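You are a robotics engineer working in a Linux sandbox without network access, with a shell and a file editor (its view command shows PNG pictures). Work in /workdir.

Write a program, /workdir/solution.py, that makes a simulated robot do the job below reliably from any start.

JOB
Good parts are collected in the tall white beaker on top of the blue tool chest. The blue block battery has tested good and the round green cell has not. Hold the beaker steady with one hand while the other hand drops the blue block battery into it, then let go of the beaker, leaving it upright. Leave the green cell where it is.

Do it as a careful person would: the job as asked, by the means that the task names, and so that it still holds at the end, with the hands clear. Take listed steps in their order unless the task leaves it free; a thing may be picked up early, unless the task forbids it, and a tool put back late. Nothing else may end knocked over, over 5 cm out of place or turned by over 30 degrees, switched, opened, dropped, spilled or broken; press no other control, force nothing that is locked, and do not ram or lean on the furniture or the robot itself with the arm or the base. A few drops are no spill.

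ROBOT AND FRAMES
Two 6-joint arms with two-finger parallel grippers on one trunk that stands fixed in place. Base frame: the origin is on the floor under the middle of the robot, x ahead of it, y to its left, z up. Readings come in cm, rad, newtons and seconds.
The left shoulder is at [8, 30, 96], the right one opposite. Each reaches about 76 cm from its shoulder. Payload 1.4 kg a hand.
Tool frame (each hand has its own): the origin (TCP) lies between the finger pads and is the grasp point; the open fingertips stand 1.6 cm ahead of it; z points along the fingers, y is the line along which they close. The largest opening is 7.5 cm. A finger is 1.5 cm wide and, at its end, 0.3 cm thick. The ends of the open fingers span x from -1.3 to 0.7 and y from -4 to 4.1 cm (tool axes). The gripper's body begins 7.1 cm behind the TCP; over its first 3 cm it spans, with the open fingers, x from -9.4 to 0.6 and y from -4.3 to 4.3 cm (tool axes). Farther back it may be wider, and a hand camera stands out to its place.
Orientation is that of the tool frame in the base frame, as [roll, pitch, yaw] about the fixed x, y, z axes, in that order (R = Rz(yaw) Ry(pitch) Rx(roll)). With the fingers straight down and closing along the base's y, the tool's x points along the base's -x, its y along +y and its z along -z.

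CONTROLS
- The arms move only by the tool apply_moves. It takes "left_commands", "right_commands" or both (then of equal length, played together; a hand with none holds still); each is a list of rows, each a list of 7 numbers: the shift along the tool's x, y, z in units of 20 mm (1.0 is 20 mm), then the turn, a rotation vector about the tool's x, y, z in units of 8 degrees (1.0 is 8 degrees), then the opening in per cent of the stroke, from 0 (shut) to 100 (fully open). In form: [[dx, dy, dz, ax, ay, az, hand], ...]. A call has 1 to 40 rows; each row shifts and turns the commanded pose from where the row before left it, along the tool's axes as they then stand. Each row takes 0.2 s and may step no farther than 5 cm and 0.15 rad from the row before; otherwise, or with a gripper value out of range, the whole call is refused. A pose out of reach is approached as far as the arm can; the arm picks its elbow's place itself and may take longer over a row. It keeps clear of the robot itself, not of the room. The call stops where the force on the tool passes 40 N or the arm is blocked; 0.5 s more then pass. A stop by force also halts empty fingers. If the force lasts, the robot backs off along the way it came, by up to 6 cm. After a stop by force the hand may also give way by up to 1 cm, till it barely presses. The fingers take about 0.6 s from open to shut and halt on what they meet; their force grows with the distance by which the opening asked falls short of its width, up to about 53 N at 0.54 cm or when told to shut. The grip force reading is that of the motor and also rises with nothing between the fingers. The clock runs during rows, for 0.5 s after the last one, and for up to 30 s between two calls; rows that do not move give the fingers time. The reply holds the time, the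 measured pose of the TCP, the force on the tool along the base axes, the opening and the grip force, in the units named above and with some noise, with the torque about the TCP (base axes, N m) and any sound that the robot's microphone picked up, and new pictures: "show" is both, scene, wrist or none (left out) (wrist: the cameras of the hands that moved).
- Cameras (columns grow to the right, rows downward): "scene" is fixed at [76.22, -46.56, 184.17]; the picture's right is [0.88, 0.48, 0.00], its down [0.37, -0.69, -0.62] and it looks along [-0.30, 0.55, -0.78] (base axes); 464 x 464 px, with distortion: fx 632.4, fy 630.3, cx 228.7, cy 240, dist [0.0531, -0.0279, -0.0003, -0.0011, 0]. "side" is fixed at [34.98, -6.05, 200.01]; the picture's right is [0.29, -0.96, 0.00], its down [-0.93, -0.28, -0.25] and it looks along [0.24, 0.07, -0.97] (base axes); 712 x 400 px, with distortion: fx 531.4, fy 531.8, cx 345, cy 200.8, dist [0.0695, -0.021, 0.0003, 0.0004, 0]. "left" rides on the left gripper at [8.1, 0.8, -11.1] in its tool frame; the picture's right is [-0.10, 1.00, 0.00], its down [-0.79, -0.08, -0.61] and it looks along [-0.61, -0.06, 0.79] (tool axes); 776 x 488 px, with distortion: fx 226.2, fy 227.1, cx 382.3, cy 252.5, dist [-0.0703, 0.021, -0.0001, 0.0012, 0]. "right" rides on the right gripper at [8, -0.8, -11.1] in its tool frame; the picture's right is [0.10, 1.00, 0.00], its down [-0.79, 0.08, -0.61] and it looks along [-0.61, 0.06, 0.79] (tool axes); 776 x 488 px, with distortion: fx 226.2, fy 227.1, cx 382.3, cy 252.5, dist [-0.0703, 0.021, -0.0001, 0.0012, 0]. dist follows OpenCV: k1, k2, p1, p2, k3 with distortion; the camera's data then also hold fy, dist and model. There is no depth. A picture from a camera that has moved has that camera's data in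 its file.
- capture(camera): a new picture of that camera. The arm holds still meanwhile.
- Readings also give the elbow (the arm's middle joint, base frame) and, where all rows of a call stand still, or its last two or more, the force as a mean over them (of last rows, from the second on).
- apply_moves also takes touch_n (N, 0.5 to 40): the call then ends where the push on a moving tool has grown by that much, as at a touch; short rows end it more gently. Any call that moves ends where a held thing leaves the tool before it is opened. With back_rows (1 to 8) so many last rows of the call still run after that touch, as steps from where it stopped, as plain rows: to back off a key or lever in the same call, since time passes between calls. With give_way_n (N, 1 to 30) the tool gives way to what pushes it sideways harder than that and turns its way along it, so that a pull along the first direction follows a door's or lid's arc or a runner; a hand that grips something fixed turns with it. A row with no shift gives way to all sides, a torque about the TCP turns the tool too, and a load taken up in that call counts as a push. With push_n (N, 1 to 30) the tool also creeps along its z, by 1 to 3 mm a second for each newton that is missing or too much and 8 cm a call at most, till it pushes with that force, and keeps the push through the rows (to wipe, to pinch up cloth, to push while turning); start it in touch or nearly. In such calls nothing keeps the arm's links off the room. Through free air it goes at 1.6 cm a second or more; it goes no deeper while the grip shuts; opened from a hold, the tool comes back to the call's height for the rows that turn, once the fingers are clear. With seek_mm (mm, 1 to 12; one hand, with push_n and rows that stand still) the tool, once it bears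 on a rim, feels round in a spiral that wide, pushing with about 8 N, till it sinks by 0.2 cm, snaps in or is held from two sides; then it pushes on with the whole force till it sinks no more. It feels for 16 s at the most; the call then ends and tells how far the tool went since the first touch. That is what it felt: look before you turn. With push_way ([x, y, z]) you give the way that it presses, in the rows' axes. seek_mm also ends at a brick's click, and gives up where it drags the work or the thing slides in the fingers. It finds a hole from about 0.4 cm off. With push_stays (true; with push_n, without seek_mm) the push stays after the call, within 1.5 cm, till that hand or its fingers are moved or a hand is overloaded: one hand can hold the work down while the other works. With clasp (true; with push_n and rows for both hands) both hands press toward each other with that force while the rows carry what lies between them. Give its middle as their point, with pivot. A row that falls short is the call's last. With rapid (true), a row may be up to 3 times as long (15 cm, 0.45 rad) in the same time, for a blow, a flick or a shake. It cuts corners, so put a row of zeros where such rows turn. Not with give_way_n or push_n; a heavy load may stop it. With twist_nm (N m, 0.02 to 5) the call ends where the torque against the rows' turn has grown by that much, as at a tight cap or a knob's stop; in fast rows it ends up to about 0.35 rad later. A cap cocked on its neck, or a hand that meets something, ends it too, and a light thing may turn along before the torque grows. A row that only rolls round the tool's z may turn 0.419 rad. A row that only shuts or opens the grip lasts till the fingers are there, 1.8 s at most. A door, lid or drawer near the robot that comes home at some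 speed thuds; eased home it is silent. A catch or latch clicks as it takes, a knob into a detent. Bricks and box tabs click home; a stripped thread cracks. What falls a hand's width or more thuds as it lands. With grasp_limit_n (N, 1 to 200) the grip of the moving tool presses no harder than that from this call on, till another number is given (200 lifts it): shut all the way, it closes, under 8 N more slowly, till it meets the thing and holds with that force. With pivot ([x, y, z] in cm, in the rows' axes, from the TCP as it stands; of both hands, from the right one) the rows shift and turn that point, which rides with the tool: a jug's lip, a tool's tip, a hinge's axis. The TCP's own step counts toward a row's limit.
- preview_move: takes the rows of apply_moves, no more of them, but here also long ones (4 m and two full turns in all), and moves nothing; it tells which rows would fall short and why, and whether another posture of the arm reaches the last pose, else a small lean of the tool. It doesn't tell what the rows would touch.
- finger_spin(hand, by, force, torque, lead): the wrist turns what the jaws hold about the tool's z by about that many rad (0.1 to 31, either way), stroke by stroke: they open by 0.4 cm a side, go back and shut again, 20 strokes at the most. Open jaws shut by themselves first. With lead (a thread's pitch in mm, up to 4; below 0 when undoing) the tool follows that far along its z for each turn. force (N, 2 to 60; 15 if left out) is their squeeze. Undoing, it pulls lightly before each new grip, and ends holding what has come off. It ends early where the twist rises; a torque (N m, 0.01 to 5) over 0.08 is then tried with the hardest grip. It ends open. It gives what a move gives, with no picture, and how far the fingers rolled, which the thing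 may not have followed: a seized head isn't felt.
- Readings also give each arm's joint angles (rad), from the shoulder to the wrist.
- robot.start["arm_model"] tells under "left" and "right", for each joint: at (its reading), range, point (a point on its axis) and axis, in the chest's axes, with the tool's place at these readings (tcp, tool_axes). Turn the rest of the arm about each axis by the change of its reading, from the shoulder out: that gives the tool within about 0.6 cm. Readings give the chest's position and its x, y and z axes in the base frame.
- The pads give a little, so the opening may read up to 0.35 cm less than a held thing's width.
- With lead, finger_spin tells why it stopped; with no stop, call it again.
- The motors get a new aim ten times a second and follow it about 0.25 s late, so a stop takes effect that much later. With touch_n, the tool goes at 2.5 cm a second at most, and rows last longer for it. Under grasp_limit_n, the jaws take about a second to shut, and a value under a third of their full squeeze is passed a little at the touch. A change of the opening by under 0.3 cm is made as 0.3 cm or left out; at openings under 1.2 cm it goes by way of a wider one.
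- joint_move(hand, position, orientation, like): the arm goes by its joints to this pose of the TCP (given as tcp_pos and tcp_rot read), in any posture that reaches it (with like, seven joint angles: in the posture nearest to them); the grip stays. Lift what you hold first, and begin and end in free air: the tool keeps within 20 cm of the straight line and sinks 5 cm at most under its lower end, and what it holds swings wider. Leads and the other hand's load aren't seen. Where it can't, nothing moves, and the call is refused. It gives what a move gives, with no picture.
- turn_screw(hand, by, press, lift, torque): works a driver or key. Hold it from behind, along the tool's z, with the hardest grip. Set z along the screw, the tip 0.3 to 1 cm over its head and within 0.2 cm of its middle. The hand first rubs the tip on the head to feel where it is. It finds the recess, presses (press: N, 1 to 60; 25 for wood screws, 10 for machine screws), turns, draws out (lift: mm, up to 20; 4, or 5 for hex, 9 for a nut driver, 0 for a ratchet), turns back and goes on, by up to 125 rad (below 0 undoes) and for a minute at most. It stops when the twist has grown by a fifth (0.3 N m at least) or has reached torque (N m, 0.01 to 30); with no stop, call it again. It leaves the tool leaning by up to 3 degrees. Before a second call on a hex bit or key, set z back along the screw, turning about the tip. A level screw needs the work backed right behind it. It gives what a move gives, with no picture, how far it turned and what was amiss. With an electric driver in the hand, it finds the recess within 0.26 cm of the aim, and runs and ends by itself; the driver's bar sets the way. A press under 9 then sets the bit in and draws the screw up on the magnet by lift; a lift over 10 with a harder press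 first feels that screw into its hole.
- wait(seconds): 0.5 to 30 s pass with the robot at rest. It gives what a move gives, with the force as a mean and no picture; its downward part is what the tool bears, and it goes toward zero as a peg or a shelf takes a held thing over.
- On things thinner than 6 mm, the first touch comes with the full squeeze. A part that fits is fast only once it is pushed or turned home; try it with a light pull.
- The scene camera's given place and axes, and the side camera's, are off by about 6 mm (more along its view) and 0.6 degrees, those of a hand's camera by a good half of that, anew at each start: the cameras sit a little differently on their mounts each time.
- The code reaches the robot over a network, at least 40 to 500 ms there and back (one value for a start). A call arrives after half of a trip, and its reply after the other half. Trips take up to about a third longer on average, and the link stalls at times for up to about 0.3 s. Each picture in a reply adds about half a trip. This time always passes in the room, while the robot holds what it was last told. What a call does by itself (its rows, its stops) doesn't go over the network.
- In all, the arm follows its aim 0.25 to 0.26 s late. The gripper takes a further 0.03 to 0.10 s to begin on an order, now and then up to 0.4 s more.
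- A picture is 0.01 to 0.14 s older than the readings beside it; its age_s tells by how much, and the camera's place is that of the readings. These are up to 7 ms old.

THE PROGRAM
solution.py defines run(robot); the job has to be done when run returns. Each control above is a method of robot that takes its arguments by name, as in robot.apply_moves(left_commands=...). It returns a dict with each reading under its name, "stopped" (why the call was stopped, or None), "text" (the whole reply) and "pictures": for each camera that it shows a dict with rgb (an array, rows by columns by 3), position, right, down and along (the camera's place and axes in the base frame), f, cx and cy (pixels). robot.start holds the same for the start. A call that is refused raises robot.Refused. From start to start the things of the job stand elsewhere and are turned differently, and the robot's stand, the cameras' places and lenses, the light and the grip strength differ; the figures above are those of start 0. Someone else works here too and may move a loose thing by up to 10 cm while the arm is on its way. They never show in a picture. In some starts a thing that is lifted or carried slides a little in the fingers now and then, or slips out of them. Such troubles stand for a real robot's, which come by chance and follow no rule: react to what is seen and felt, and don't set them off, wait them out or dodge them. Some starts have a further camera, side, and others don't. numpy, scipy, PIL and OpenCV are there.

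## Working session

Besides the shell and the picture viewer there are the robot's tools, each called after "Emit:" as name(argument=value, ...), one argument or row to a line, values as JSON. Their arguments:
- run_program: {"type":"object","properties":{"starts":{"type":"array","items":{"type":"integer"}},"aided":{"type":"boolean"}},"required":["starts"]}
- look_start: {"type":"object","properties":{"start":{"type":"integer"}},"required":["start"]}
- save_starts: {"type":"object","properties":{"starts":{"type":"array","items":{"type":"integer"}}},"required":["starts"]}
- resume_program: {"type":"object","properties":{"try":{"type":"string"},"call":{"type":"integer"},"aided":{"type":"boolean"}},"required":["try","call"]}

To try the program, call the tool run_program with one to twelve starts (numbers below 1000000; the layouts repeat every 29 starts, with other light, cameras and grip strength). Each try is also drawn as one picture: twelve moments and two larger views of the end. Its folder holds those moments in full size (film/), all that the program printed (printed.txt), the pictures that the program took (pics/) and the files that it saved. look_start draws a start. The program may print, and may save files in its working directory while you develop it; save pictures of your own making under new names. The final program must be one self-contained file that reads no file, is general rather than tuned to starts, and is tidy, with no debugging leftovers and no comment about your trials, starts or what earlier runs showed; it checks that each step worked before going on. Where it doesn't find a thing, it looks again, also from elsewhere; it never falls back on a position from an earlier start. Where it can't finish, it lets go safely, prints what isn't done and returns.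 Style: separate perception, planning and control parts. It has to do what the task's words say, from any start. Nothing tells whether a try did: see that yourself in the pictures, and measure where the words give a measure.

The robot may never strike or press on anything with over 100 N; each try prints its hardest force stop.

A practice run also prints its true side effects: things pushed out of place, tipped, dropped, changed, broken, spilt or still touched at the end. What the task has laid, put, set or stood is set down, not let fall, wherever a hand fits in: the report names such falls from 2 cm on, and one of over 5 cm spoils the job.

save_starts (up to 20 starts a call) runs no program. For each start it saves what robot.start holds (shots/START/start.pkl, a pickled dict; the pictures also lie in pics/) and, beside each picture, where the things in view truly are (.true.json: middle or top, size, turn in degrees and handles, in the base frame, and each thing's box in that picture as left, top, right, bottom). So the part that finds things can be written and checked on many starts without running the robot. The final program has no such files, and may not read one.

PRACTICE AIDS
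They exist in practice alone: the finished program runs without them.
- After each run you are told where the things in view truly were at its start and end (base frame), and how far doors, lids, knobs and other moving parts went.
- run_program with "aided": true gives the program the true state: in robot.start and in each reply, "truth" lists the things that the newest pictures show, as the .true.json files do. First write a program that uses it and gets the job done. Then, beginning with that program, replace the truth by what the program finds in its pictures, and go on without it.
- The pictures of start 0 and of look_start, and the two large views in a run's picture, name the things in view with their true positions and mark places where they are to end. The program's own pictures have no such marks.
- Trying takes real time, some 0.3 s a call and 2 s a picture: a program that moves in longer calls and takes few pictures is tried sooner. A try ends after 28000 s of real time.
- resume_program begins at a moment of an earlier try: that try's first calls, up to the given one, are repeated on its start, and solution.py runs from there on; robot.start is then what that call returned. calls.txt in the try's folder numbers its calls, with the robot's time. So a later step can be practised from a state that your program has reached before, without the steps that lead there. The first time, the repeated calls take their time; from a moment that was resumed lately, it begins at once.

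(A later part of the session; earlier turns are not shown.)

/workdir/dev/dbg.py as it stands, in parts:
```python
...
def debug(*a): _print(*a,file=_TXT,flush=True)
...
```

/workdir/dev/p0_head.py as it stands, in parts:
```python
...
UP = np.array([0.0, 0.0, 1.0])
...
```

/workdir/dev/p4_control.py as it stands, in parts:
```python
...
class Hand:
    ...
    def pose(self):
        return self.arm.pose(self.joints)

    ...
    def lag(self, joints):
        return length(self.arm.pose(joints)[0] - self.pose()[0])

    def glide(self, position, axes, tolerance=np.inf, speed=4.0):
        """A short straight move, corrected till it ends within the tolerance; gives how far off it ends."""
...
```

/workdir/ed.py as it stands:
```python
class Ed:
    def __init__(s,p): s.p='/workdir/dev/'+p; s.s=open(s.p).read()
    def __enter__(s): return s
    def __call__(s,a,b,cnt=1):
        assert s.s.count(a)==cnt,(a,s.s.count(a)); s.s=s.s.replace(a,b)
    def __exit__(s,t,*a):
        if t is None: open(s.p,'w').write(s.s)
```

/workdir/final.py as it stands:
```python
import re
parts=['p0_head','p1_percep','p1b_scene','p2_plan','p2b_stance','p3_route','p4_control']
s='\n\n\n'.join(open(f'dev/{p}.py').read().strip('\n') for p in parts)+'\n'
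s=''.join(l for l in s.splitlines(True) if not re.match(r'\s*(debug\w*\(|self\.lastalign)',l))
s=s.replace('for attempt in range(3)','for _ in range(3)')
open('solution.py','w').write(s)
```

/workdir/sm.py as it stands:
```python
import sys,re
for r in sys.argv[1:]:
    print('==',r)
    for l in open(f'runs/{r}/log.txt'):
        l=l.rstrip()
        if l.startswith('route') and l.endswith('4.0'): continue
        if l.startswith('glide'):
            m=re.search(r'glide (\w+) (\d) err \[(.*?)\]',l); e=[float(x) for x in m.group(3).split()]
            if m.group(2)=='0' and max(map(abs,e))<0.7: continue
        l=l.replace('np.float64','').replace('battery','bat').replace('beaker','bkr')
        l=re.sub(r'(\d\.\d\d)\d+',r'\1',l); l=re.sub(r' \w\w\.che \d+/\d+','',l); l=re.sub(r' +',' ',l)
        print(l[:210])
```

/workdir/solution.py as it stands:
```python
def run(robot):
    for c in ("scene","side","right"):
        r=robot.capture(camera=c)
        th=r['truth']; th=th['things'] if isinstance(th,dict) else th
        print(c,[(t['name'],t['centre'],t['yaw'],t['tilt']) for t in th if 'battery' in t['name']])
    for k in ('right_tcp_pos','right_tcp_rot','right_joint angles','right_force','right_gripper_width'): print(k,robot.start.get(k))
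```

View /workdir/v/m.png

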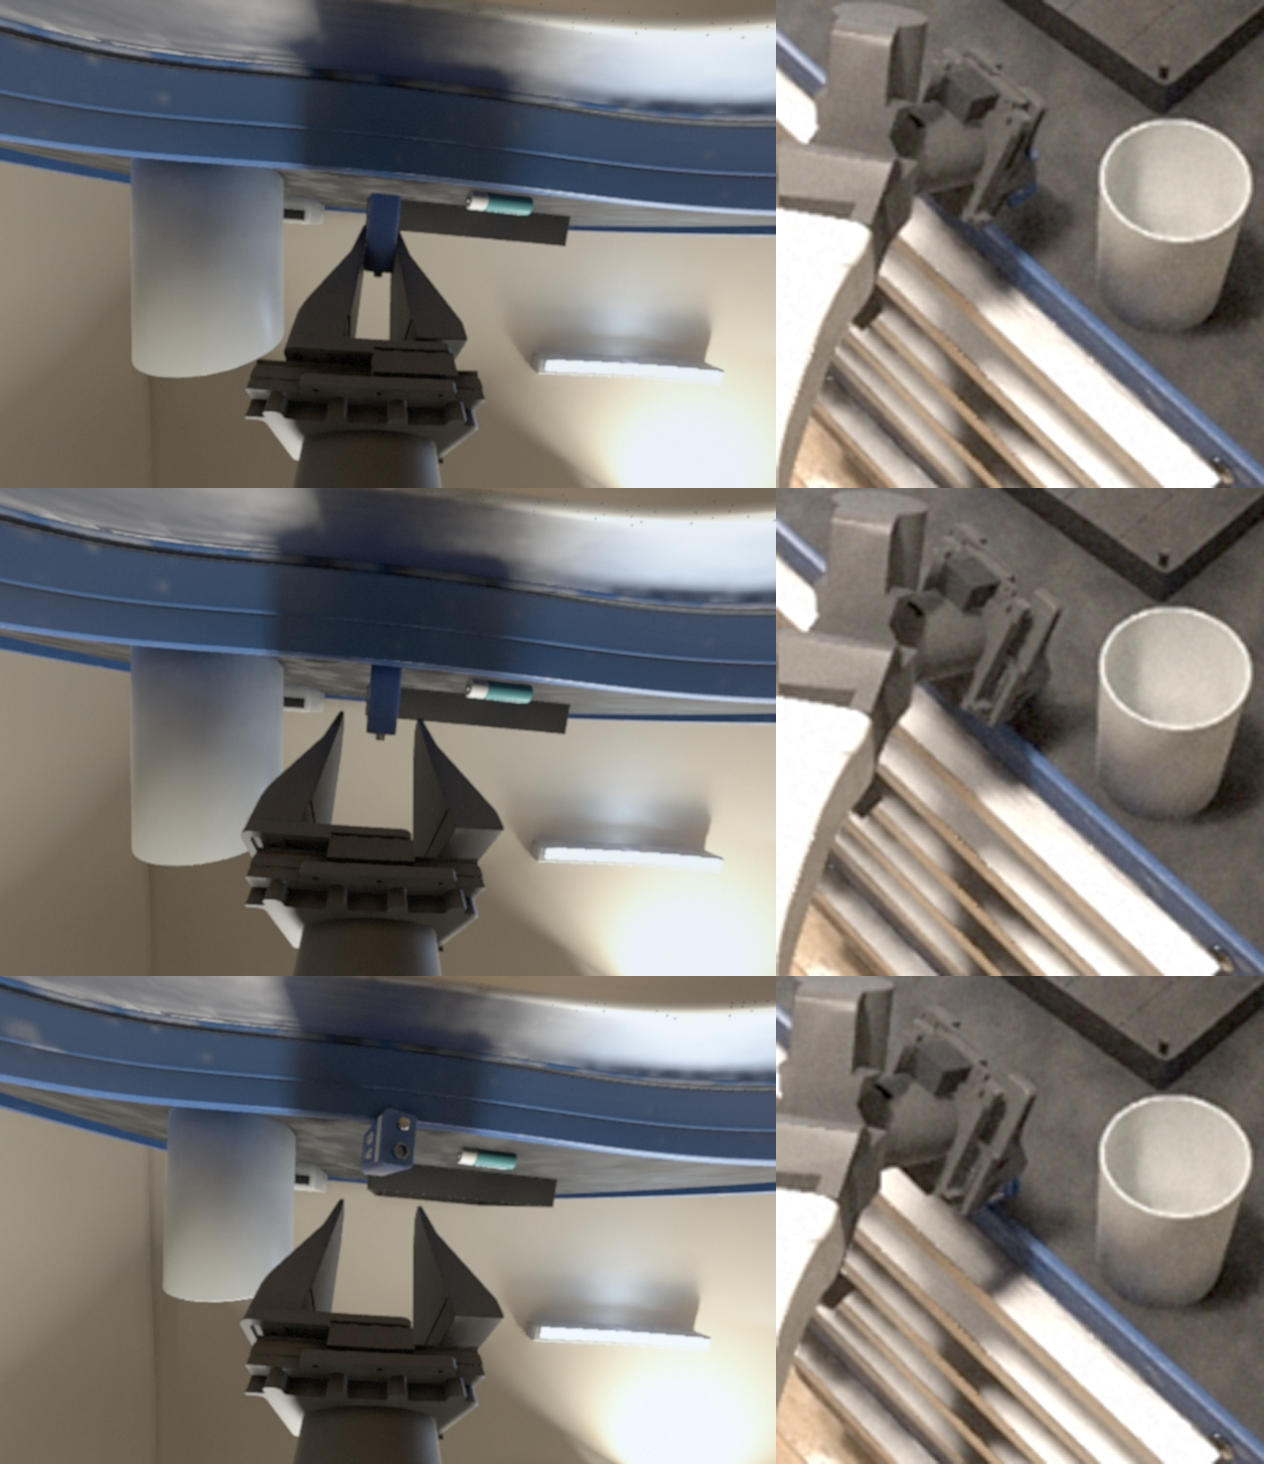

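```bash
cd /workdir; mkdir -p old/c7; cp dev/p*.py old/c7/; python3 - <<'E'
from ed import Ed
with Ed('p4_control.py') as r:
    r('''        trim, top = self.trim, self.arm.pose(self.goal)[0][2] - position[2]
        for height in np.linspace(top, -0.2, 1 + max(round(top), 1))[1:]:
            before = self.pose()[0]
            self.glide(position + height * UP, axes, speed=2.5)
            if self.pose()[0][2] > before[2] - 0.25:
                break
        if self.pose()[0][2] > position[2] + 0.4:
            debug('EARLY LANDING', self.pose()[0][2] - position[2])
            self.trim = trim
            self.glide(self.pose()[0] - 0.3 * UP, axes, speed=2.5)
''','''        trim = self.trim
        for _ in range(7):
            height = self.pose()[0][2] - position[2]
            debug('touch_down height', height, 'lag', self.lag(self.goal))
            if height < 0.25:
                return
            if self.lag(self.goal) > self.MOST_LAG - 0.3:
                break
            self.glide(position + max(height - 1.2, -0.2) * UP, axes, speed=2.5)
        debug('EARLY LANDING', self.pose()[0][2] - position[2])
        self.trim = trim
        self.glide(self.pose()[0] - 0.3 * UP, axes, speed=2.5)
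''')
E
cat build.sh; sh build.sh; python3 -m py_compile solution.py && echo ok
```

```text
cd /workdir; cat dev/p0_head.py dev/p1_percep.py dev/p1b_scene.py dev/p2_plan.py dev/p2b_stance.py dev/p3_route.py dev/p4_control.py dev/dbg.py > solution.py; echo "NO_SIDE=${1:-False}; SLIP=${2:-False}" >> solution.py; python3 -m py_compile solution.py
ok
```

Emit:
run_program(
  starts=[206,213,218,219,229,230,231,235,237,241,242,244],
  aided=true,
)

```text
start 206: the program ran to its end; ended at 197 s after 87 calls; force stops 0; side effects: none; picture: runs/029_start206/film.png
truly, at the start (base frame, cm): block battery middle [57.6, -24.1, 98.4], turned 104.0 degrees; water beaker middle [58.4, -15.4, 102.5], turned -172.0 degrees; rechargeable cell middle [60.0, 5.5, 96.7], turned -90.0 degrees; top tool chest drawer middle [66.1, 5.0, 87.2], slid to 0.0 (shut 0.0, open 37.5); second tool chest drawer middle [66.1, 5.0, 77.9], slid to 0.0 (shut 0.0, open 37.5); third tool chest drawer middle [66.1, 5.0, 68.5], slid to 0.0 (shut 0.0, open 37.5)
truly, at the end (base frame, cm): block battery middle [58.1, -14.2, 97.3], turned 38.0 degrees; water beaker middle [58.9, -15.3, 102.5], turned -173.0 degrees; rechargeable cell middle [60.0, 5.5, 96.7], turned -90.0 degrees
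truly, parts that move: top tool chest drawer slides from 0 (shut) to 375 (open) mm: 0 at the start, 0 to 0 on the way, 0 at the end; second tool chest drawer slides from 0 (shut) to 375 (open) mm: 0 at the start, 0 to 0 on the way, 0 at the end; third tool chest drawer slides from 0 (shut) to 375 (open) mm: 0 at the start, 0 to 0 on the way, 0 at the end; fourth tool chest drawer slides from 0 (shut) to 375 (open) mm: 0 at the start, 0 to 0 on the way, 0 at the end
Done: the battery is in the beaker, which stands upright and free.

start 213: the program ran to its end; ended at 168 s after 87 calls; force stops 0; side effects: none; picture: runs/029_start213/film.png
truly, at the start (base frame, cm): block battery middle [59.0, -17.0, 98.4], turned -94.0 degrees; water beaker middle [68.2, -15.6, 102.5], turned 108.0 degrees; rechargeable cell middle [60.0, 6.0, 96.7], turned -90.0 degrees; top tool chest drawer middle [66.1, 5.0, 87.2], slid to 0.0 (shut 0.0, open 37.5); second tool chest drawer middle [66.1, 5.0, 77.9], slid to 0.0 (shut 0.0, open 37.5); third tool chest drawer middle [66.1, 5.0, 68.5], slid to 0.0 (shut 0.0, open 37.5)
truly, at the end (base frame, cm): block battery middle [69.1, -14.6, 97.3], turned -95.0 degrees; water beaker middle [68.3, -15.6, 102.5], turned 110.0 degrees; rechargeable cell middle [60.0, 6.0, 96.7], turned -90.0 degrees
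truly, parts that move: top tool chest drawer slides from 0 (shut) to 375 (open) mm: 0 at the start, 0 to 0 on the way, 0 at the end; second tool chest drawer slides from 0 (shut) to 375 (open) mm: 0 at the start, 0 to 0 on the way, 0 at the end; third tool chest drawer slides from 0 (shut) to 375 (open) mm: 0 at the start, 0 to 0 on the way, 0 at the end; fourth tool chest drawer slides from 0 (shut) to 375 (open) mm: 0 at the start, 0 to 0 on the way, 0 at the end
Done: the battery is in the beaker, which stands upright and free.

start 218: the program ran to its end; ended at 158 s after 73 calls; force stops 0; side effects: none; picture: runs/029_start218/film.png
truly, at the start (base frame, cm): block battery middle [47.3, 25.5, 98.4], turned -114.0 degrees; water beaker middle [52.9, 37.6, 102.5], turned 146.0 degrees; rechargeable cell middle [29.3, 48.5, 96.7], turned -45.0 degrees; top tool chest drawer middle [39.7, 46.8, 87.2], slid to 0.0 (shut 0.0, open 37.5); console top shell middle [43.4, 66.9, 97.9], turned -42.0 degrees; second tool chest drawer middle [39.7, 46.8, 77.9], slid to 0.0 (shut 0.0, open 37.5); third tool chest drawer middle [39.7, 46.8, 68.5], slid to 0.0 (shut 0.0, open 37.5)
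truly, at the end (base frame, cm): block battery middle [53.2, 38.4, 98.8], turned -122.0 degrees; water beaker middle [52.8, 37.9, 102.5], turned 145.0 degrees; rechargeable cell middle [29.3, 48.5, 96.7], turned -45.0 degrees; top tool chest drawer middle [39.7, 46.8, 87.2], slid to 0.0 (shut 0.0, open 37.5); console top shell middle [43.4, 66.9, 97.9], turned -42.0 degrees; disc drive middle [69.9, 44.5, 98.0], turned -50.0 degrees; second tool chest drawer middle [39.7, 46.8, 77.9], slid to 0.0 (shut 0.0, open 37.5)
truly, parts that move: top tool chest drawer slides from 0 (shut) to 375 (open) mm: 0 at the start, 0 to 0 on the way, 0 at the end; second tool chest drawer slides from 0 (shut) to 375 (open) mm: 0 at the start, 0 to 0 on the way, 0 at the end; third tool chest drawer slides from 0 (shut) to 375 (open) mm: 0 at the start, 0 to 0 on the way, 0 at the end
Done: the battery is in the beaker, which stands upright and free.

start 219: the program ran to its end; ended at 248 s after 123 calls; force stops 0; side effects: none; picture: runs/029_start219/film.png
truly, at the start (base frame, cm): block battery middle [63.1, 33.9, 98.4], turned 42.0 degrees; water beaker middle [47.9, 29.6, 102.5], turned 155.0 degrees; rechargeable cell middle [32.9, 44.9, 96.7], turned -45.0 degrees; top tool chest drawer middle [36.1, 50.3, 87.2], slid to 0.0 (shut 0.0, open 37.5); second tool chest drawer middle [36.1, 50.3, 77.9], slid to 0.0 (shut 0.0, open 37.5); console top shell middle [47.0, 63.3, 97.9], turned -42.0 degrees; third tool chest drawer middle [36.1, 50.3, 68.5], slid to 0.0 (shut 0.0, open 37.5); disc drive middle [66.4, 48.0, 98.0], turned -50.0 degrees
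truly, at the end (base frame, cm): block battery middle [54.8, 33.6, 98.8], turned 51.0 degrees; water beaker middle [53.9, 33.5, 102.5], turned 154.0 degrees; rechargeable cell middle [32.9, 44.9, 96.7], turned -45.0 degrees; console top shell middle [47.0, 63.3, 97.9], turned -42.0 degrees; top tool chest drawer middle [36.1, 50.3, 87.2], slid to 0.0 (shut 0.0, open 37.5); disc drive middle [66.4, 48.0, 98.0], turned -50.0 degrees; second tool chest drawer middle [36.1, 50.3, 77.9], slid to 0.0 (shut 0.0, open 37.5)
truly, parts that move: top tool chest drawer slides from 0 (shut) to 375 (open) mm: 0 at the start, 0 to 0 on the way, 0 at the end; second tool chest drawer slides from 0 (shut) to 375 (open) mm: 0 at the start, 0 to 0 on the way, 0 at the end; third tool chest drawer slides from 0 (shut) to 375 (open) mm: 0 at the start, 0 to 0 on the way, 0 at the end; fourth tool chest drawer slides from 0 (shut) to 375 (open) mm: 0 at the start, 0 to 0 on the way, 0 at the end
Setback: the things don't stand as they did.
Done: the battery is in the beaker, which stands upright and free.

start 229: the program ran to its end; ended at 387 s after 169 calls; force stops 0; side effects: none; picture: runs/029_start229/film.png
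truly, at the start (base frame, cm): block battery middle [62.1, -25.1, 98.4], turned -176.0 degrees; water beaker middle [71.0, -7.4, 102.5], turned 73.0 degrees; rechargeable cell middle [65.0, 12.6, 96.7], turned -90.0 degrees; top tool chest drawer middle [71.1, 5.0, 87.2], slid to 0.0 (shut 0.0, open 37.5); second tool chest drawer middle [71.1, 5.0, 77.9], slid to 0.0 (shut 0.0, open 37.5); third tool chest drawer middle [71.1, 5.0, 68.5], slid to 0.0 (shut 0.0, open 37.5)
truly, at the end (base frame, cm): block battery middle [73.9, -7.2, 97.3], turned 46.0 degrees; water beaker middle [73.5, -6.1, 102.5], turned 53.0 degrees; rechargeable cell middle [65.0, 12.6, 96.7], turned -90.0 degrees
truly, parts that move: top tool chest drawer slides from 0 (shut) to 375 (open) mm: 0 at the start, 0 to 0 on the way, 0 at the end; second tool chest drawer slides from 0 (shut) to 375 (open) mm: 0 at the start, 0 to 0 on the way, 0 at the end; third tool chest drawer slides from 0 (shut) to 375 (open) mm: 0 at the start, 0 to 0 on the way, 0 at the end; fourth tool chest drawer slides from 0 (shut) to 375 (open) mm: 0 at the start, 0 to 0 on the way, 0 at the end
Setback: a move was stopped: stopped in row 8 (left hand): the held thing left the tool; the commanded pose is now the measured one.
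Setback: the things don't stand as they did.
Done: the battery is in the beaker, which stands upright and free.

start 230: the program ran to its end; ended at 154 s after 80 calls; force stops 0; side effects: none; picture: runs/029_start230/film.png
truly, at the start (base frame, cm): block battery middle [55.5, 19.0, 98.4], turned -46.0 degrees; water beaker middle [50.5, 36.6, 102.5], turned 133.0 degrees; rechargeable cell middle [33.3, 44.5, 96.7], turned -45.0 degrees; top tool chest drawer middle [39.7, 46.8, 87.2], slid to 0.0 (shut 0.0, open 37.5); console top shell middle [47.4, 62.9, 97.9], turned -42.0 degrees; second tool chest drawer middle [39.7, 46.8, 77.9], slid to 0.0 (shut 0.0, open 37.5); third tool chest drawer middle [39.7, 46.8, 68.5], slid to 0.0 (shut 0.0, open 37.5)
truly, at the end (base frame, cm): water beaker middle [50.9, 37.1, 102.5], turned 134.0 degrees; rechargeable cell middle [33.3, 44.5, 96.7], turned -45.0 degrees; console top shell middle [47.4, 62.9, 97.9], turned -42.0 degrees; top tool chest drawer middle [39.7, 46.8, 87.2], slid to 0.0 (shut 0.0, open 37.5); disc drive middle [69.9, 44.5, 98.0], turned -50.0 degrees; second tool chest drawer middle [39.7, 46.8, 77.9], slid to 0.0 (shut 0.0, open 37.5)
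truly, parts that move: top tool chest drawer slides from 0 (shut) to 375 (open) mm: 0 at the start, 0 to 0 on the way, 0 at the end; second tool chest drawer slides from 0 (shut) to 375 (open) mm: 0 at the start, 0 to 0 on the way, 0 at the end; third tool chest drawer slides from 0 (shut) to 375 (open) mm: 0 at the start, 0 to 0 on the way, 0 at the end
Done: the battery is in the beaker, which stands upright and free.

start 231: the program ran to its end; ended at 240 s after 92 calls; force stops 0; side effects: none; picture: runs/029_start231/film.png
truly, at the start (base frame, cm): block battery middle [62.0, -16.2, 98.4], turned -170.0 degrees; water beaker middle [69.5, -1.6, 102.5], turned -21.0 degrees; rechargeable cell middle [61.5, 25.0, 96.7], turned -90.0 degrees; top tool chest drawer middle [71.1, 10.0, 87.2], slid to 0.0 (shut 0.0, open 37.5); second tool chest drawer middle [71.1, 10.0, 77.9], slid to 0.0 (shut 0.0, open 37.5); third tool chest drawer middle [71.1, 10.0, 68.5], slid to 0.0 (shut 0.0, open 37.5)
truly, at the end (base frame, cm): block battery middle [69.2, -0.5, 97.3], turned -135.0 degrees; water beaker middle [70.0, -1.5, 102.5], turned -22.0 degrees; rechargeable cell middle [61.5, 25.0, 96.7], turned -90.0 degrees
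truly, parts that move: top tool chest drawer slides from 0 (shut) to 375 (open) mm: 0 at the start, 0 to 0 on the way, 0 at the end; second tool chest drawer slides from 0 (shut) to 375 (open) mm: 0 at the start, 0 to 0 on the way, 0 at the end; third tool chest drawer slides from 0 (shut) to 375 (open) mm: 0 at the start, 0 to 0 on the way, 0 at the end; fourth tool chest drawer slides from 0 (shut) to 375 (open) mm: 0 at the start, 0 to 0 on the way, 0 at the end
Done: the battery is in the beaker, which stands upright and free.

start 235: the program ran to its end; ended at 180 s after 87 calls; force stops 0; side effects: none; picture: runs/029_start235/film.png
truly, at the start (base frame, cm): block battery middle [57.6, -24.1, 98.4], turned 104.0 degrees; water beaker middle [58.4, -15.4, 102.5], turned -172.0 degrees; rechargeable cell middle [60.0, 5.5, 96.7], turned -90.0 degrees; top tool chest drawer middle [66.1, 5.0, 87.2], slid to 0.0 (shut 0.0, open 37.5); second tool chest drawer middle [66.1, 5.0, 77.9], slid to 0.0 (shut 0.0, open 37.5); third tool chest drawer middle [66.1, 5.0, 68.5], slid to 0.0 (shut 0.0, open 37.5)
truly, at the end (base frame, cm): block battery middle [58.8, -15.9, 98.8], turned 34.0 degrees; water beaker middle [58.6, -15.4, 102.5], turned -170.0 degrees; rechargeable cell middle [60.0, 5.5, 96.7], turned -90.0 degrees
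truly, parts that move: top tool chest drawer slides from 0 (shut) to 375 (open) mm: 0 at the start, 0 to 0 on the way, 0 at the end; second tool chest drawer slides from 0 (shut) to 375 (open) mm: 0 at the start, 0 to 0 on the way, 0 at the end; third tool chest drawer slides from 0 (shut) to 375 (open) mm: 0 at the start, 0 to 0 on the way, 0 at the end; fourth tool chest drawer slides from 0 (shut) to 375 (open) mm: 0 at the start, 0 to 0 on the way, 0 at the end
Done: the battery is in the beaker, which stands upright and free.

start 237: the program ran to its end; ended at 191 s after 87 calls; force stops 0; side effects: none; picture: runs/029_start237/film.png
truly, at the start (base frame, cm): block battery middle [61.9, -26.4, 98.4], turned 24.0 degrees; water beaker middle [59.5, -15.8, 102.5], turned 7.0 degrees; rechargeable cell middle [60.0, 12.6, 96.7], turned -90.0 degrees; top tool chest drawer middle [66.1, 5.0, 87.2], slid to 0.0 (shut 0.0, open 37.5); second tool chest drawer middle [66.1, 5.0, 77.9], slid to 0.0 (shut 0.0, open 37.5); third tool chest drawer middle [66.1, 5.0, 68.5], slid to 0.0 (shut 0.0, open 37.5)
truly, at the end (base frame, cm): block battery middle [60.2, -15.8, 98.8], turned -39.0 degrees; water beaker middle [59.6, -16.0, 102.5], turned 9.0 degrees; rechargeable cell middle [60.0, 12.6, 96.7], turned -90.0 degrees
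truly, parts that move: top tool chest drawer slides from 0 (shut) to 375 (open) mm: 0 at the start, 0 to 0 on the way, 0 at the end; second tool chest drawer slides from 0 (shut) to 375 (open) mm: 0 at the start, 0 to 0 on the way, 0 at the end; third tool chest drawer slides from 0 (shut) to 375 (open) mm: 0 at the start, 0 to 0 on the way, 0 at the end; fourth tool chest drawer slides from 0 (shut) to 375 (open) mm: 0 at the start, 0 to 0 on the way, 0 at the end
Done: the battery is in the beaker, which stands upright and free.

start 241: the program ran to its end; ended at 192 s after 89 calls; force stops 0; side effects: none; picture: runs/029_start241/film.png
truly, at the start (base frame, cm): block battery middle [61.4, -27.2, 98.4], turned 4.0 degrees; water beaker middle [64.4, -11.4, 102.5], turned 6.0 degrees; rechargeable cell middle [65.0, 9.5, 96.7], turned -90.0 degrees; top tool chest drawer middle [71.1, 5.0, 87.2], slid to 0.0 (shut 0.0, open 37.5); second tool chest drawer middle [71.1, 5.0, 77.9], slid to 0.0 (shut 0.0, open 37.5); third tool chest drawer middle [71.1, 5.0, 68.5], slid to 0.0 (shut 0.0, open 37.5)
truly, at the end (base frame, cm): block battery middle [65.6, -11.1, 98.8], turned -49.0 degrees; water beaker middle [64.2, -11.2, 102.5], turned 11.0 degrees; rechargeable cell middle [65.0, 9.5, 96.7], turned -90.0 degrees
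truly, parts that move: top tool chest drawer slides from 0 (shut) to 375 (open) mm: 0 at the start, 0 to 0 on the way, 0 at the end; second tool chest drawer slides from 0 (shut) to 375 (open) mm: 0 at the start, 0 to 0 on the way, 0 at the end; third tool chest drawer slides from 0 (shut) to 375 (open) mm: 0 at the start, 0 to 0 on the way, 0 at the end; fourth tool chest drawer slides from 0 (shut) to 375 (open) mm: 0 at the start, 0 to 0 on the way, 0 at the end
Done: the battery is in the beaker, which stands upright and free.

start 242: the program ran to its end; ended at 179 s after 87 calls; force stops 0; side effects: none; picture: runs/029_start242/film.png
truly, at the start (base frame, cm): block battery middle [59.0, -17.0, 98.4], turned -94.0 degrees; water beaker middle [68.2, -15.6, 102.5], turned 108.0 degrees; rechargeable cell middle [60.0, 6.0, 96.7], turned -90.0 degrees; top tool chest drawer middle [66.1, 5.0, 87.2], slid to 0.0 (shut 0.0, open 37.5); second tool chest drawer middle [66.1, 5.0, 77.9], slid to 0.0 (shut 0.0, open 37.5); third tool chest drawer middle [66.1, 5.0, 68.5], slid to 0.0 (shut 0.0, open 37.5)
truly, at the end (base frame, cm): block battery middle [69.0, -14.8, 97.3], turned -35.0 degrees; water beaker middle [68.4, -16.0, 102.5], turned 109.0 degrees; rechargeable cell middle [60.0, 6.0, 96.7], turned -90.0 degrees
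truly, parts that move: top tool chest drawer slides from 0 (shut) to 375 (open) mm: 0 at the start, 0 to 0 on the way, 0 at the end; second tool chest drawer slides from 0 (shut) to 375 (open) mm: 0 at the start, 0 to 0 on the way, 0 at the end; third tool chest drawer slides from 0 (shut) to 375 (open) mm: 0 at the start, 0 to 0 on the way, 0 at the end; fourth tool chest drawer slides from 0 (shut) to 375 (open) mm: 0 at the start, 0 to 0 on the way, 0 at the end
Done: the battery is in the beaker, which stands upright and free.

start 244: the program ran to its end; ended at 165 s after 76 calls; force stops 0; side effects: none; picture: runs/029_start244/film.png
truly, at the start (base frame, cm): block battery middle [57.1, -10.6, 98.4], turned 28.0 degrees; water beaker middle [49.7, 9.1, 102.5], turned -77.0 degrees; rechargeable cell middle [50.0, 26.1, 96.7], turned -90.0 degrees; top tool chest drawer middle [56.1, 15.0, 87.2], slid to 0.0 (shut 0.0, open 37.5); second tool chest drawer middle [56.1, 15.0, 77.9], slid to 0.0 (shut 0.0, open 37.5); third tool chest drawer middle [56.1, 15.0, 68.5], slid to 0.0 (shut 0.0, open 37.5); fourth tool chest drawer middle [56.1, 15.0, 59.2], slid to 0.0 (shut 0.0, open 37.5); console top shell middle [73.0, 29.1, 97.9], turned -87.0 degrees; disc drive middle [75.9, -8.0, 98.0], turned -95.0 degrees
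truly, at the end (base frame, cm): block battery middle [55.6, 2.9, 98.8], turned 47.0 degrees; water beaker middle [55.1, 2.4, 102.5], turned -75.0 degrees; rechargeable cell middle [50.0, 26.1, 96.7], turned -90.0 degrees; top tool chest drawer middle [56.1, 15.0, 87.2], slid to 0.0 (shut 0.0, open 37.5); console top shell middle [73.0, 29.1, 97.9], turned -87.0 degrees
truly, parts that move: top tool chest drawer slides from 0 (shut) to 375 (open) mm: 0 at the start, 0 to 0 on the way, 0 at the end; second tool chest drawer slides from 0 (shut) to 375 (open) mm: 0 at the start, 0 to 0 on the way, 0 at the end; third tool chest drawer slides from 0 (shut) to 375 (open) mm: 0 at the start, 0 to 0 on the way, 0 at the end; fourth tool chest drawer slides from 0 (shut) to 375 (open) mm: 0 at the start, 0 to 0 on the way, 0 at the end
Setback: the things don't stand as they did.
Done: the battery is in the beaker, which stands upright and free.
```

```bash
cd /workdir; for d in runs/029*; do echo "== $d"; grep -E "touch_down|EARLY|Setback|reach" $d/log.txt | awk '{ if ($1=="touch_down") printf "(%.2f,%.2f) ", $3,$5; else print }'; echo; done; python3 sm.py 029_start229 | cut -c1-330
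```

```text
== runs/029_start206
(3.30,0.19) (2.39,0.09) (1.09,0.19) (0.17,0.42) 
== runs/029_start213
(2.68,0.36) (1.68,0.11) (0.43,0.07) (-0.04,0.19) 
== runs/029_start218
(1.37,0.19) (0.26,0.22) (0.20,0.48) (0.77,0.70) (-0.02,0.32) 
== runs/029_start219
(3.88,0.14) (2.58,0.16) (1.71,0.23) (0.53,0.23) (0.50,0.91) (0.57,1.48) (0.56,1.89) EARLY LANDING 0.5610731143429746
Setback: the things don't stand as they did.
(1.26,0.26) (0.32,0.21) (0.34,0.55) (0.36,0.90) (0.28,1.09) (0.36,1.36) (0.37,1.53) EARLY LANDING 0.36674984771049424
(0.77,1.00) (0.08,0.45) 
== runs/029_start229
(3.18,0.27) (2.31,0.27) (0.92,0.37) (0.08,0.44) Setback: a move was stopped: stopped in row 8 (left hand): the held thing left the tool; the commanded pose is now the measured one.
Setback: the things don't stand as they did.
(3.32,0.45) (2.98,0.91) (1.32,0.24) (0.55,0.63) (0.06,0.69) 
== runs/029_start230
(1.37,0.26) (0.45,0.19) (0.42,0.66) (0.34,0.94) (0.32,1.17) (0.27,1.32) (0.28,1.46) EARLY LANDING 0.2713218701882454
(0.97,0.88) (0.26,0.21) (0.24,0.26) 
== runs/029_start231
(2.46,0.92) (1.54,0.10) (0.55,0.22) (0.45,0.77) (0.47,1.19) (0.36,1.40) (0.43,1.68) EARLY LANDING 0.4296016636501321

== runs/029_start235
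(3.14,0.18) (2.27,0.10) (1.13,0.12) (-0.13,0.11) 
== runs/029_start237
(2.02,0.87) (1.14,0.13) (0.02,0.31) 
== runs/029_start241
(2.88,0.07) (2.00,0.10) (1.97,1.18) (1.93,1.90) EARLY LANDING 1.9301147809324704

== runs/029_start242
(2.98,0.30) (1.98,0.11) (0.92,0.06) (-0.05,0.22) 
== runs/029_start244
Setback: the things don't stand as they did.

== 029_start229
t=15 look all seen batbeache: bea [71.1 -7.92] bat [ 62.21 -25.7 ] 1 4.45 sc.bea 70/70 sc.bat 7/12 si.bea 69/70 si.bat 22/22 le.bea 58/67 le.bat 9/20 ri.bea 62/68 ri.bat 30/32 TRUE bat [62.1, -25.1, 98.4] y-176
('right', (16.60), 'relay', array([61.96, -9.2 , -0.43]), 'shift', array([0., 0., 0.]))
t=34 look right bat seen batbeache: bea [71.1 -7.91] bat [ 62.17 -25.77] 3 4.45 sc.bea 70/70 sc.bat 2/7 si.bea 69/70 si.bat 22/22 ri.bea 45/51 ri.bat 31/32 TRUE bat [62.1, -25.1, 98.4] y-176 t0 bkr [71.0, -7.4,
t=41 look right bat seen batbeache: bea [71.1 -7.92] bat [ 62.11 -25.76] 5 4.45 sc.bea 70/70 sc.bat 2/7 si.bea 69/70 si.bat 21/22 ri.bea 34/50 ri.bat 27/27 TRUE bat [62.1, -25.1, 98.4] y-176 t0 bkr [71.0, -7.4,
bat width 1.67 tilt 59.99 cost 0.00
t=61 look right chest seen beache: bea [71.13 -7.9 ] sc.bea 68/70 si.bea 69/70 ri.bea 31/43 TRUE bat [61.0, -7.9, 101.6] y157 t0 bkr [71.0, -7.4, 102.5] y73 t0
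touch_down height 3.18 lag 0.27
touch_down height 2.31 lag 0.27
touch_down height 0.91 lag 0.36
touch_down height 0.07 lag 0.44
t=81 look all seen batbeache: bea [71.1 -7.97] bat [62.06 -8.88] -27 4.45 sc.bea 70/70 sc.bat 32/32 si.bea 69/70 si.bat 32/32 le.bea 60/67 le.bat 30/31 ri.bea 58/68 ri.bat 26/31 TRUE bat [61.9, -8.3, 98.4] y157
('right', (12.55), 'relay', None, 'shift', array([0., 0., 0.]))
t=91 look right bkr seen batbeache: bea [71.06 -7.98] bat [62.02 -8.88] -28 4.45 sc.bea 70/70 sc.bat 32/32 si.bea 69/70 si.bat 32/32 ri.bea 46/47 ri.bat 0/0 TRUE bat [61.9, -8.3, 98.4] y157 t0 bkr [71.0, -7.4, 
t=97 look right bkr seen batbeache: bea [71.08 -7.96] bat [62.03 -8.88] -28 4.45 sc.bea 70/70 sc.bat 32/32 si.bea 66/67 si.bat 32/32 ri.bea 29/30 ri.bat 0/0 TRUE bat [61.9, -8.3, 98.4] y157 t0 bkr [71.0, -7.4, 
t=103 look right bkr seen batbeache: bea [71.08 -7.96] bat [62.02 -8.88] -28 4.45 sc.bea 67/67 sc.bat 32/32 si.bea 64/65 si.bat 32/32 ri.bea 34/36 ri.bat 0/0 TRUE bat [61.9, -8.3, 98.4] y157 t0 bkr [71.0, -7.4,
pinch width 0.77 20.6 expected 1.07 tilt 78.0
t=112 look right bkr seen batbeache: bea [71.67 -7.51] bat [62.03 -8.88] -28 4.45 sc.bea 47/62 sc.bat 32/32 si.bea 36/61 si.bat 32/32 ri.bea 27/36 ri.bat 0/0 TRUE bat [61.9, -8.3, 98.4] y157 t0 bkr [71.9, -7.0,
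held plan ((3.53), array([0., 0., 0.]))
t=125 look left bat seen batbeache: bea [71.55 -7.32] bat [61.91 -8.79] -28 4.45 sc.bea 48/63 sc.bat 27/31 si.bea 34/61 si.bat 32/32 le.bea 40/46 le.bat 16/31 TRUE bat [61.9, -8.3, 98.4] y157 t0 bkr [71.9, -6.9
t=134 look left bat seen batbeache: bea [71.51 -7.29] bat [61.84 -8.76] -29 4.45 sc.bea 47/62 sc.bat 8/11 si.bea 35/61 si.bat 32/32 le.bea 31/43 le.bat 6/22 TRUE bat [61.9, -8.3, 98.4] y157 t0 bkr [71.9, -6.9, 
bat width 1.69 tilt 65.0 cost 0.00
glide left 0 err [-0.14 -0.03 -0.92] trim [-0.01 0.04 -0.18] [8.6, -6.9, 1.2]
Setback: a move was stopped: stopped in row 8 (left hand): the held thing left the tool; the commanded pose is now the measured one.
t=161 look all seen batbeache: bea [71.57 -7.21] bat [60.71 -8.37] -4 1.7 sc.bea 47/63 sc.bat 22/22 si.bea 35/63 si.bat 21/21 le.bea 35/62 le.bat 12/20 TRUE bat [60.5, -7.5, 97.5] y83 t76 bkr [71.9, -6.8, 102.7
held plan ((3.62), array([0., 0., 0.]))
t=174 look left bat seen batbeache: bea [71.53 -7.19] bat [ 65.64 -14.37] 167 1.7 sc.bea 47/63 sc.bat 32/32 si.bea 34/62 si.bat 2/16 le.bea 28/39 le.bat 7/18 TRUE bat [66.4, -15.4, 96.9] y76 t90 bkr [71.9, -6.8
Setback: the things don't stand as they did.
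t=191 look all seen batbeache: bea [71.55 -7.12] bat [ 66.49 -16.16] 165 1.7 sc.bea 47/63 sc.bat 27/32 si.bea 35/63 si.bat 7/8 le.bea 28/62 le.bat 32/32 TRUE bat [66.4, -15.4, 96.9] y76 t90 bkr [71.9, -6.8, 102
held plan None
t=212 look all seen batbeache: bea [72.15 -7.23] bat [ 66.55 -16.05] 164 1.7 sc.bea 69/70 sc.bat 32/32 si.bea 70/70 si.bat 19/19 le.bea 60/66 le.bat 31/32 ri.bea 58/68 ri.bat 23/32 TRUE bat [66.4, -15.4, 96.9] 
('right', (23.89), 'relay', array([61.75, -6.06, 2.62]), 'shift', array([0., 0., 0.]))
t=228 look right bat seen batbeache: bea [72.16 -7.21] bat [ 66.52 -15.99] 165 1.7 sc.bea 69/70 sc.bat 29/32 si.bea 70/70 si.bat 18/19 ri.bea 37/45 ri.bat 28/32 TRUE bat [66.4, -15.4, 96.9] y76 t90 bkr [72.2, -
t=233 look right bat seen batbeache: bea [72.16 -7.22] bat [ 66.55 -15.96] 166 1.7 sc.bea 69/70 sc.bat 21/23 si.bea 69/70 si.bat 18/19 ri.bea 31/39 ri.bat 29/32 TRUE bat [66.4, -15.4, 96.9] y76 t90 bkr [72.2, -
glide right 1 err [0.14 0.18 0.75] trim [ 0.05 -0.08 -0.48] [1.7, 1.4, 0.2]
glide right 2 err [0.08 0.06 0.24] trim [-0.05 -0.17 -0.83] [4.2, 2.0, 1.0]
bat width 2.55 tilt 59.99 cost 1.25
glide right 0 err [-0.2 -0. -1.07] trim [-0.08 -0.17 -0.81] [-2.8, -1.1, -4.8]
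t=254 look right chest seen beache: bea [72.16 -7.21] sc.bea 69/70 si.bea 70/70 ri.bea 23/30 TRUE bat [60.8, -4.9, 100.3] y69 t90 bkr [72.2, -6.8, 102.5] y67 t0
touch_down height 3.31 lag 0.45
glide right 0 err [0.11 0.14 0.86] trim [ 0.05 -0.14 -0. ] [-1.0, 0.9, 1.3]
touch_down height 2.97 lag 0.90
touch_down height 1.31 lag 0.24
touch_down height 0.55 lag 0.62
touch_down height 0.05 lag 0.69
t=276 look all seen batbeache: bea [72.14 -7.25] bat [61.85 -5.88] 158 1.7 sc.bea 70/70 sc.bat 24/27 si.bea 70/70 si.bat 31/31 le.bea 60/66 le.bat 25/25 ri.bea 58/67 ri.bat 23/24 TRUE bat [61.7, -5.2, 96.9] y69
('right', (21.18), 'relay', None, 'shift', array([0., 0., 0.]))
t=290 look right bkr seen batbeache: bea [72.13 -7.25] bat [61.82 -5.9 ] 158 1.7 sc.bea 69/70 sc.bat 24/27 si.bea 70/70 si.bat 31/31 ri.bea 39/39 ri.bat 0/0 TRUE bat [61.7, -5.2, 96.9] y69 t90 bkr [72.2, -6.8, 
t=298 look right bkr seen batbeache: bea [72.13 -7.26] bat [61.82 -5.9 ] 158 1.7 sc.bea 70/70 sc.bat 24/27 si.bea 67/67 si.bat 30/31 ri.bea 28/29 ri.bat 0/0 TRUE bat [61.7, -5.2, 96.9] y69 t90 bkr [72.2, -6.8, 
t=304 look right bkr seen batbeache: bea [72.14 -7.26] bat [61.82 -5.9 ] 158 1.7 sc.bea 69/70 sc.bat 24/27 si.bea 65/65 si.bat 31/31 ri.bea 29/29 ri.bat 0/0 TRUE bat [61.7, -5.2, 96.9] y69 t90 bkr [72.2, -6.8, 
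glide right 1 err [ 0.01 -0.04 0.32] trim [ 0.09 -0. -0.68] [-4.4, -2.1, -0.9]
pinch width 0.51 19.5 expected 1.01 tilt 84.0
t=315 look right bkr seen batbeache: bea [73.11 -6.64] bat [61.81 -5.9 ] 158 1.7 sc.bea 63/64 sc.bat 24/27 si.bea 61/63 si.bat 31/31 ri.bea 32/35 ri.bat 0/0 TRUE bat [61.7, -5.2, 96.9] y69 t90 bkr [73.3, -6.2, 
held plan ((4.29), array([0., 0., 0.]))
t=324 look left bat seen batbeache: bea [73.11 -6.59] bat [61.8 -5.88] 158 1.7 sc.bea 63/64 sc.bat 19/21 si.bea 61/63 si.bat 31/31 le.bea 37/48 le.bat 16/24 TRUE bat [61.7, -5.2, 96.9] y69 t90 bkr [73.3, -6.1, 
t=330 look left bat seen batbeache: bea [73.11 -6.55] bat [61.79 -5.88] 158 1.7 sc.bea 63/64 sc.bat 10/10 si.bea 61/63 si.bat 30/31 le.bea 25/37 le.bat 6/7 TRUE bat [61.7, -5.2, 96.9] y69 t90 bkr [73.3, -6.1, 1
bat width 2.55 tilt 75.0 cost 0.59
t=349 look left bkr seen beache: bea [73.18 -6.55] sc.bea 27/29 si.bea 50/60 TRUE bat [69.3, -2.6, 120.5] y46 t123 bkr [73.4, -6.1, 102.6] y54 t2
t=354 look left bkr seen beache: bea [73.16 -6.53] sc.bea 21/22 si.bea 36/42 le.bea 20/20 TRUE bat [71.8, -4.2, 114.5] y46 t122 bkr [73.4, -6.1, 102.6] y54 t2
t=361 look left bkr seen beache: bea [73.18 -6.54] sc.bea 25/29 si.bea 43/45 le.bea 26/32 TRUE bat [72.3, -4.9, 110.4] y46 t122 bkr [73.4, -6.1, 102.6] y54 t2
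room in mouth 1.04 cost 4.30 tilt 108.0
glide left 0 err [-0.27 0.1 1.1 ] trim [-0.1 0.12 0.29] [6.7, -3.2, 0.5]
t=386 look all seen beache: bea [73.33 -6.47] sc.bea 70/70 si.bea 69/70 le.bea 60/67 ri.bea 60/68 TRUE bat [73.9, -7.2, 97.3] y46 t90 bkr [73.5, -6.1, 102.5] y53 t0
Done: the bat is in the bkr, which stands upright and free.
```

```bash
cd /workdir; sed -n 8,26p runs/029_start241/log.txt | cut -c1-300; sed -n 17,33p runs/029_start241/calls.txt; grep -n "class Arm" -A110 dev/p2_plan.py dev/p0_head.py dev/p1_percep.py | cut -d- -f3- | cut -c1-140 | head -150
```

```text
t=37 look right battery seen batbeache: bea [ 64.54 -11.45] bat [ 61.34 -27.36] 8 4.45 sc.che 69/87 sc.bea 69/70 sc.bat 0/0 si.che 92/98 si.bea 69/70 si.bat 11/12 ri.che 25/66 ri.bea 29/46 ri.bat 24/24 TRUE battery [61.4, -27.2, 98.4] y4 t0  beaker [64.4, -11.4, 102.5] y6 t0
glide right 0 err [-0.2  -0.2  -0.08] trim [0. 0. 0.] [-5.3, -1.2, -0.7]
battery width 1.69 tilt 59.99999999999999 cost 0.0022614764206303826
glide right 0 err [-0.05  0.03 -0.41] trim [0.12 0.12 0.05] [-0.4, 1.1, -2.7]
route right 3 4.0
t=62 look right chest seen beache: bea [ 64.64 -11.42] sc.che 68/86 sc.bea 69/70 si.che 90/95 si.bea 69/70 ri.che 35/63 ri.bea 37/44 TRUE battery [61.1, -0.8, 99.5] y-3 t6  beaker [64.4, -11.4, 102.5] y6 t0
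touch_down height 2.879067774190844 lag 0.07462662075938839
glide right 0 err [0.06 0.14 0.32] trim [0.13 0.08 0.28] [-6.2, -5.2, -2.3]
touch_down height 1.9961202105352243 lag 0.09760115846586082
glide right 0 err [0.23 0.26 1.18] trim [ 0.07 -0.02  0.04] [6.6, 4.1, 3.1]
touch_down height 1.9717535185990585 lag 1.1833883345299532
glide right 0 err [0.29 0.14 1.16] trim [-0.09 -0.17 -0.68] [5.5, 4.9, 4.6]
touch_down height 1.9301147809324704 lag 1.8986043944656918
EARLY LANDING 1.9301147809324704
glide right 0 err [-0.1   0.23  0.26] trim [0.13 0.08 0.28] [-6.9, -5.5, -3.5]
glide right 0 err [ 0.07 -0.1   0.01] trim [ 0.16 -0.07  0.07] [3.9, 3.7, 1.1]
route right 2 4.0
t=86 look all  seen batbeache: bea [ 64.59 -11.51] bat [62.57 -0.91] -4 4.45 sc.che 77/95 sc.bea 69/70 sc.bat 32/32 si.che 96/100 si.bea 69/70 si.bat 32/32 le.che 60/88 le.bea 58/63 le.bat 31/32 ri.che 69/90 ri.bea 50/60 ri.bat 31/32 TRUE battery [62.3, -0.8, 98.4] y-4 t0  beaker [64.4, -11.4, 102.5
('right', np.float64(4.8334333646679495), 'relay', None, 'shift', array([0., 0., 0.]))
17 45.3 s apply_moves
18 47.8 s apply_moves
19 50.1 s apply_moves
20 57.0 s apply_moves
21 62.5 s apply_moves
22 62.7 s capture
23 63.0 s capture
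24 63.4 s capture
25 68.3 s apply_moves
26 70.0 s apply_moves
27 71.8 s apply_moves
28 74.1 s apply_moves
29 76.2 s apply_moves
30 78.5 s apply_moves
31 84.2 s apply_moves
32 85.9 s apply_moves
33 86.1 s capture
dev/p2_plan.py:30:class Arm:
    """One arm's kinematics. Its error is how far the six joints and the base lie from their readings."""
    OFFSET, UPPER, FORE, CRANK, WRIST = 2.0, 26.4, 25.226, 0.2402, 7.4
    TOOL = np.array([4.4, 0.0, 16.63])
    LEAST_BEND = 0.27               # with a straighter elbow the arm follows badly

    def __init__(self, side, model, chest_position):
        self.side = side
        self.mirror = 1.0 if side == "left" else -1.0
        self.limits = np.delete(model["range"], 2, 0).T
        self.base = np.add(chest_position, model["point"][0] * np.array([1, 1, 0]))
        self.error = np.zeros(9)
        self.shunned = []           # postures in which a step has failed

    def chain(self, joints, error):
        """The tool's place and axes, and the points and directions along the arm."""
        q = joints + error[..., :6]
        out, across = heading(-self.mirror * q[..., 0]), heading(np.pi / 2 - self.mirror * q[..., 0])

        def leaning(angle):
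            return np.sin(angle)[..., None] * out + np.cos(angle)[..., None] * UP

        shoulder = self.base + error[..., 6:] + self.OFFSET * out
        elbow = shoulder + self.UPPER * leaning(q[..., 1])
        knuckle = elbow + self.FORE * leaning(q[..., 1] + q[..., 2] - self.CRANK)
        ahead = leaning(q[..., 1:4].sum(-1))
        under = np.cross(across, ahead)
        wrist = knuckle + self.WRIST * ahead
        swing, roll = self.mirror * (q[..., 4:5] - np.pi / 2), -self.mirror * q[..., 5:6]
        z = np.cos(swing) * ahead + np.sin(swing) * across
        x = np.cos(roll) * under + np.sin(roll) * np.cross(z, under)
        axes = np.stack([x, np.cross(z, x), z], -1)
        return wrist + axes @ self.TOOL, axes, (shoulder, elbow, knuckle, wrist, ahead, under, across)

    def pose(self, joints):
        """Where the tool truly is at these joint readings."""
        return self.chain(joints, self.error)[:2]

    def read_pose(self, joints):
        """Where the robot takes the tool to be at these joint readings."""
        return self.chain(joints, np.zeros(9))[:2]

    def solve(self, position, axes, spare=0.2):
        """Joint readings that put the tool truly at a pose, or nearest to it, and whether reach is left to spare."""
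        wrist = position - axes @ self.TOOL - self.base - self.error[6:]
        bearing = azimuth(wrist)
        out, across = heading(bearing), heading(bearing + np.pi / 2)
        x, z = axes[..., 0], axes[..., 2]
        pitch = np.arctan2(dot(z, out), z[..., 2]) % (2 * np.pi)
        under = np.cos(pitch)[..., None] * out - np.sin(pitch)[..., None] * UP
        far = dot(wrist, out) - self.OFFSET - self.WRIST * np.sin(pitch)
        high = wrist[..., 2] - self.WRIST * np.cos(pitch)
        squares, product = self.UPPER ** 2 + self.FORE ** 2, 2 * self.UPPER * self.FORE
        span, longest = np.hypot(far, high), np.sqrt(squares + product * np.cos(self.LEAST_BEND + self.error[2]))
        bend = np.arccos(np.maximum((np.minimum(span, longest) ** 2 - squares) / product, -1))
        lift = np.arctan2(far, high) - np.arctan2(self.FORE * np.sin(bend), self.UPPER + self.FORE * np.cos(bend))
        joints = np.stack([-self.mirror * bearing, lift, bend + self.CRANK, pitch - lift - bend - self.CRANK,
                           np.pi / 2 + self.mirror * np.arcsin(np.clip(dot(z, across), -1, 1)),
                           -self.mirror * np.arctan2(dot(x, np.cross(z, under)), dot(x, under))], -1)
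        joints = joints - self.error[:6]
        inside = np.minimum(joints - self.limits[0], self.limits[1] - joints).min(-1)
        return joints, (longest - span > spare) & (inside > 0.06)

    def shun(self, stance):
        self.shunned.append(self.solve(stance.position, stance.axes)[0])

    def bearing_to(self, place):
        return azimuth(place - self.base)

    def balls(self, joints, opening):
        """Balls (x, y, z, radius) that fill the hand and the arm."""
        position, axes, (shoulder, elbow, knuckle, wrist, ahead, under, across) = self.chain(joints, self.error)
        hand = np.vstack([FINGER_BALLS, BODY_BALLS, CAMERA_BALLS * [1, self.mirror, 1, 1]])
        outward = np.zeros((len(hand), 3))
        outward[FINGERS, 1] = np.sign(FINGER_BALLS[:, 1]) / 2
        local = hand[:, :3] + outward * np.asarray(opening)[..., None, None]
        forearm = knuckle - elbow
        crank = 5.5 * np.cross(forearm, across) / self.FORE
        links = ([(wrist - 4.5 * under, 3.4), (wrist - 7.5 * under, 3.6), (wrist - 5 * under - 3.5 * ahead, 2.8),
                  (knuckle, 4.2), (elbow, 5.0)]
                 + [(elbow + t * forearm + (1 - t) * crank, 3.8) for t in (0.15, 0.35, 0.55, 0.75)]
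                 + [(shoulder + t * (elbow - shoulder), 3.8) for t in (0.25, 0.5, 0.75)])
        centres = np.concatenate([position[..., None, :] + local @ transposed(axes),
                                  np.stack([centre for centre, _ in links], -2)], -2)
        return with_radius(centres, np.r_[hand[:, 3], [radius for _, radius in links]])


def with_radius(centres, radius):
    return np.concatenate([centres, np.broadcast_to(radius, centres.shape[:-1])[..., None]], -1)


def battery_balls(battery):
    """Balls that fill the battery as it rests on the mat."""
    half = np.array(battery.size) / 2
    local = grid(*(np.linspace(0.85 - h, h - 0.85, round(h / 0.75)) for h in half)) + half * UP
    return with_radius(foot(battery.place) + turned(local, battery.place[2]), 1.1)


def cell_balls(place):
    """Balls that cover the cell, whichever way it lies."""
    if place is None:
        return np.zeros((0, 4))
    return with_radius(foot(place) + 0.5 * UP + 2.0 * np.vstack([[0, 0, 0], heading(np.arange(6) * np.pi / 3)]), 1.2)


def ball_gap(balls, others):
    """The smallest gap between each set of balls and one other set."""
    if not len(others):
        return np.full(balls.shape[:-2], np.inf)
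    a, b = balls[..., :3] - others[0, :3], others[:, :3] - others[0, :3]
    squares = dot(a, a)[..., None] + dot(b, b) - 2 * a @ b.T
```

```bash
cd /workdir; python3 - <<'E'
from ed import Ed
with Ed('p4_control.py') as r:
    r('''            if self.lag(self.goal) > self.MOST_LAG - 0.3:
''','''            if self.lag(self.goal) > 0.5 + min(height, 1):
''')
E
python3 final.py; python3 -m py_compile solution.py && echo compiled; awk 'length>120' solution.py | wc -l; grep -n -i -E "debug|truth|open\(|pickle" solution.py; wc -l solution.py; python3 -m pyflakes solution.py 2>&1 | head; cp solution.py old/final2.py; md5sum solution.py
```

```text
compiled
0
1773 solution.py
python3.13: No module named pyflakes
8d775dea1da6550f26d1bb7f19964698  solution.py
```

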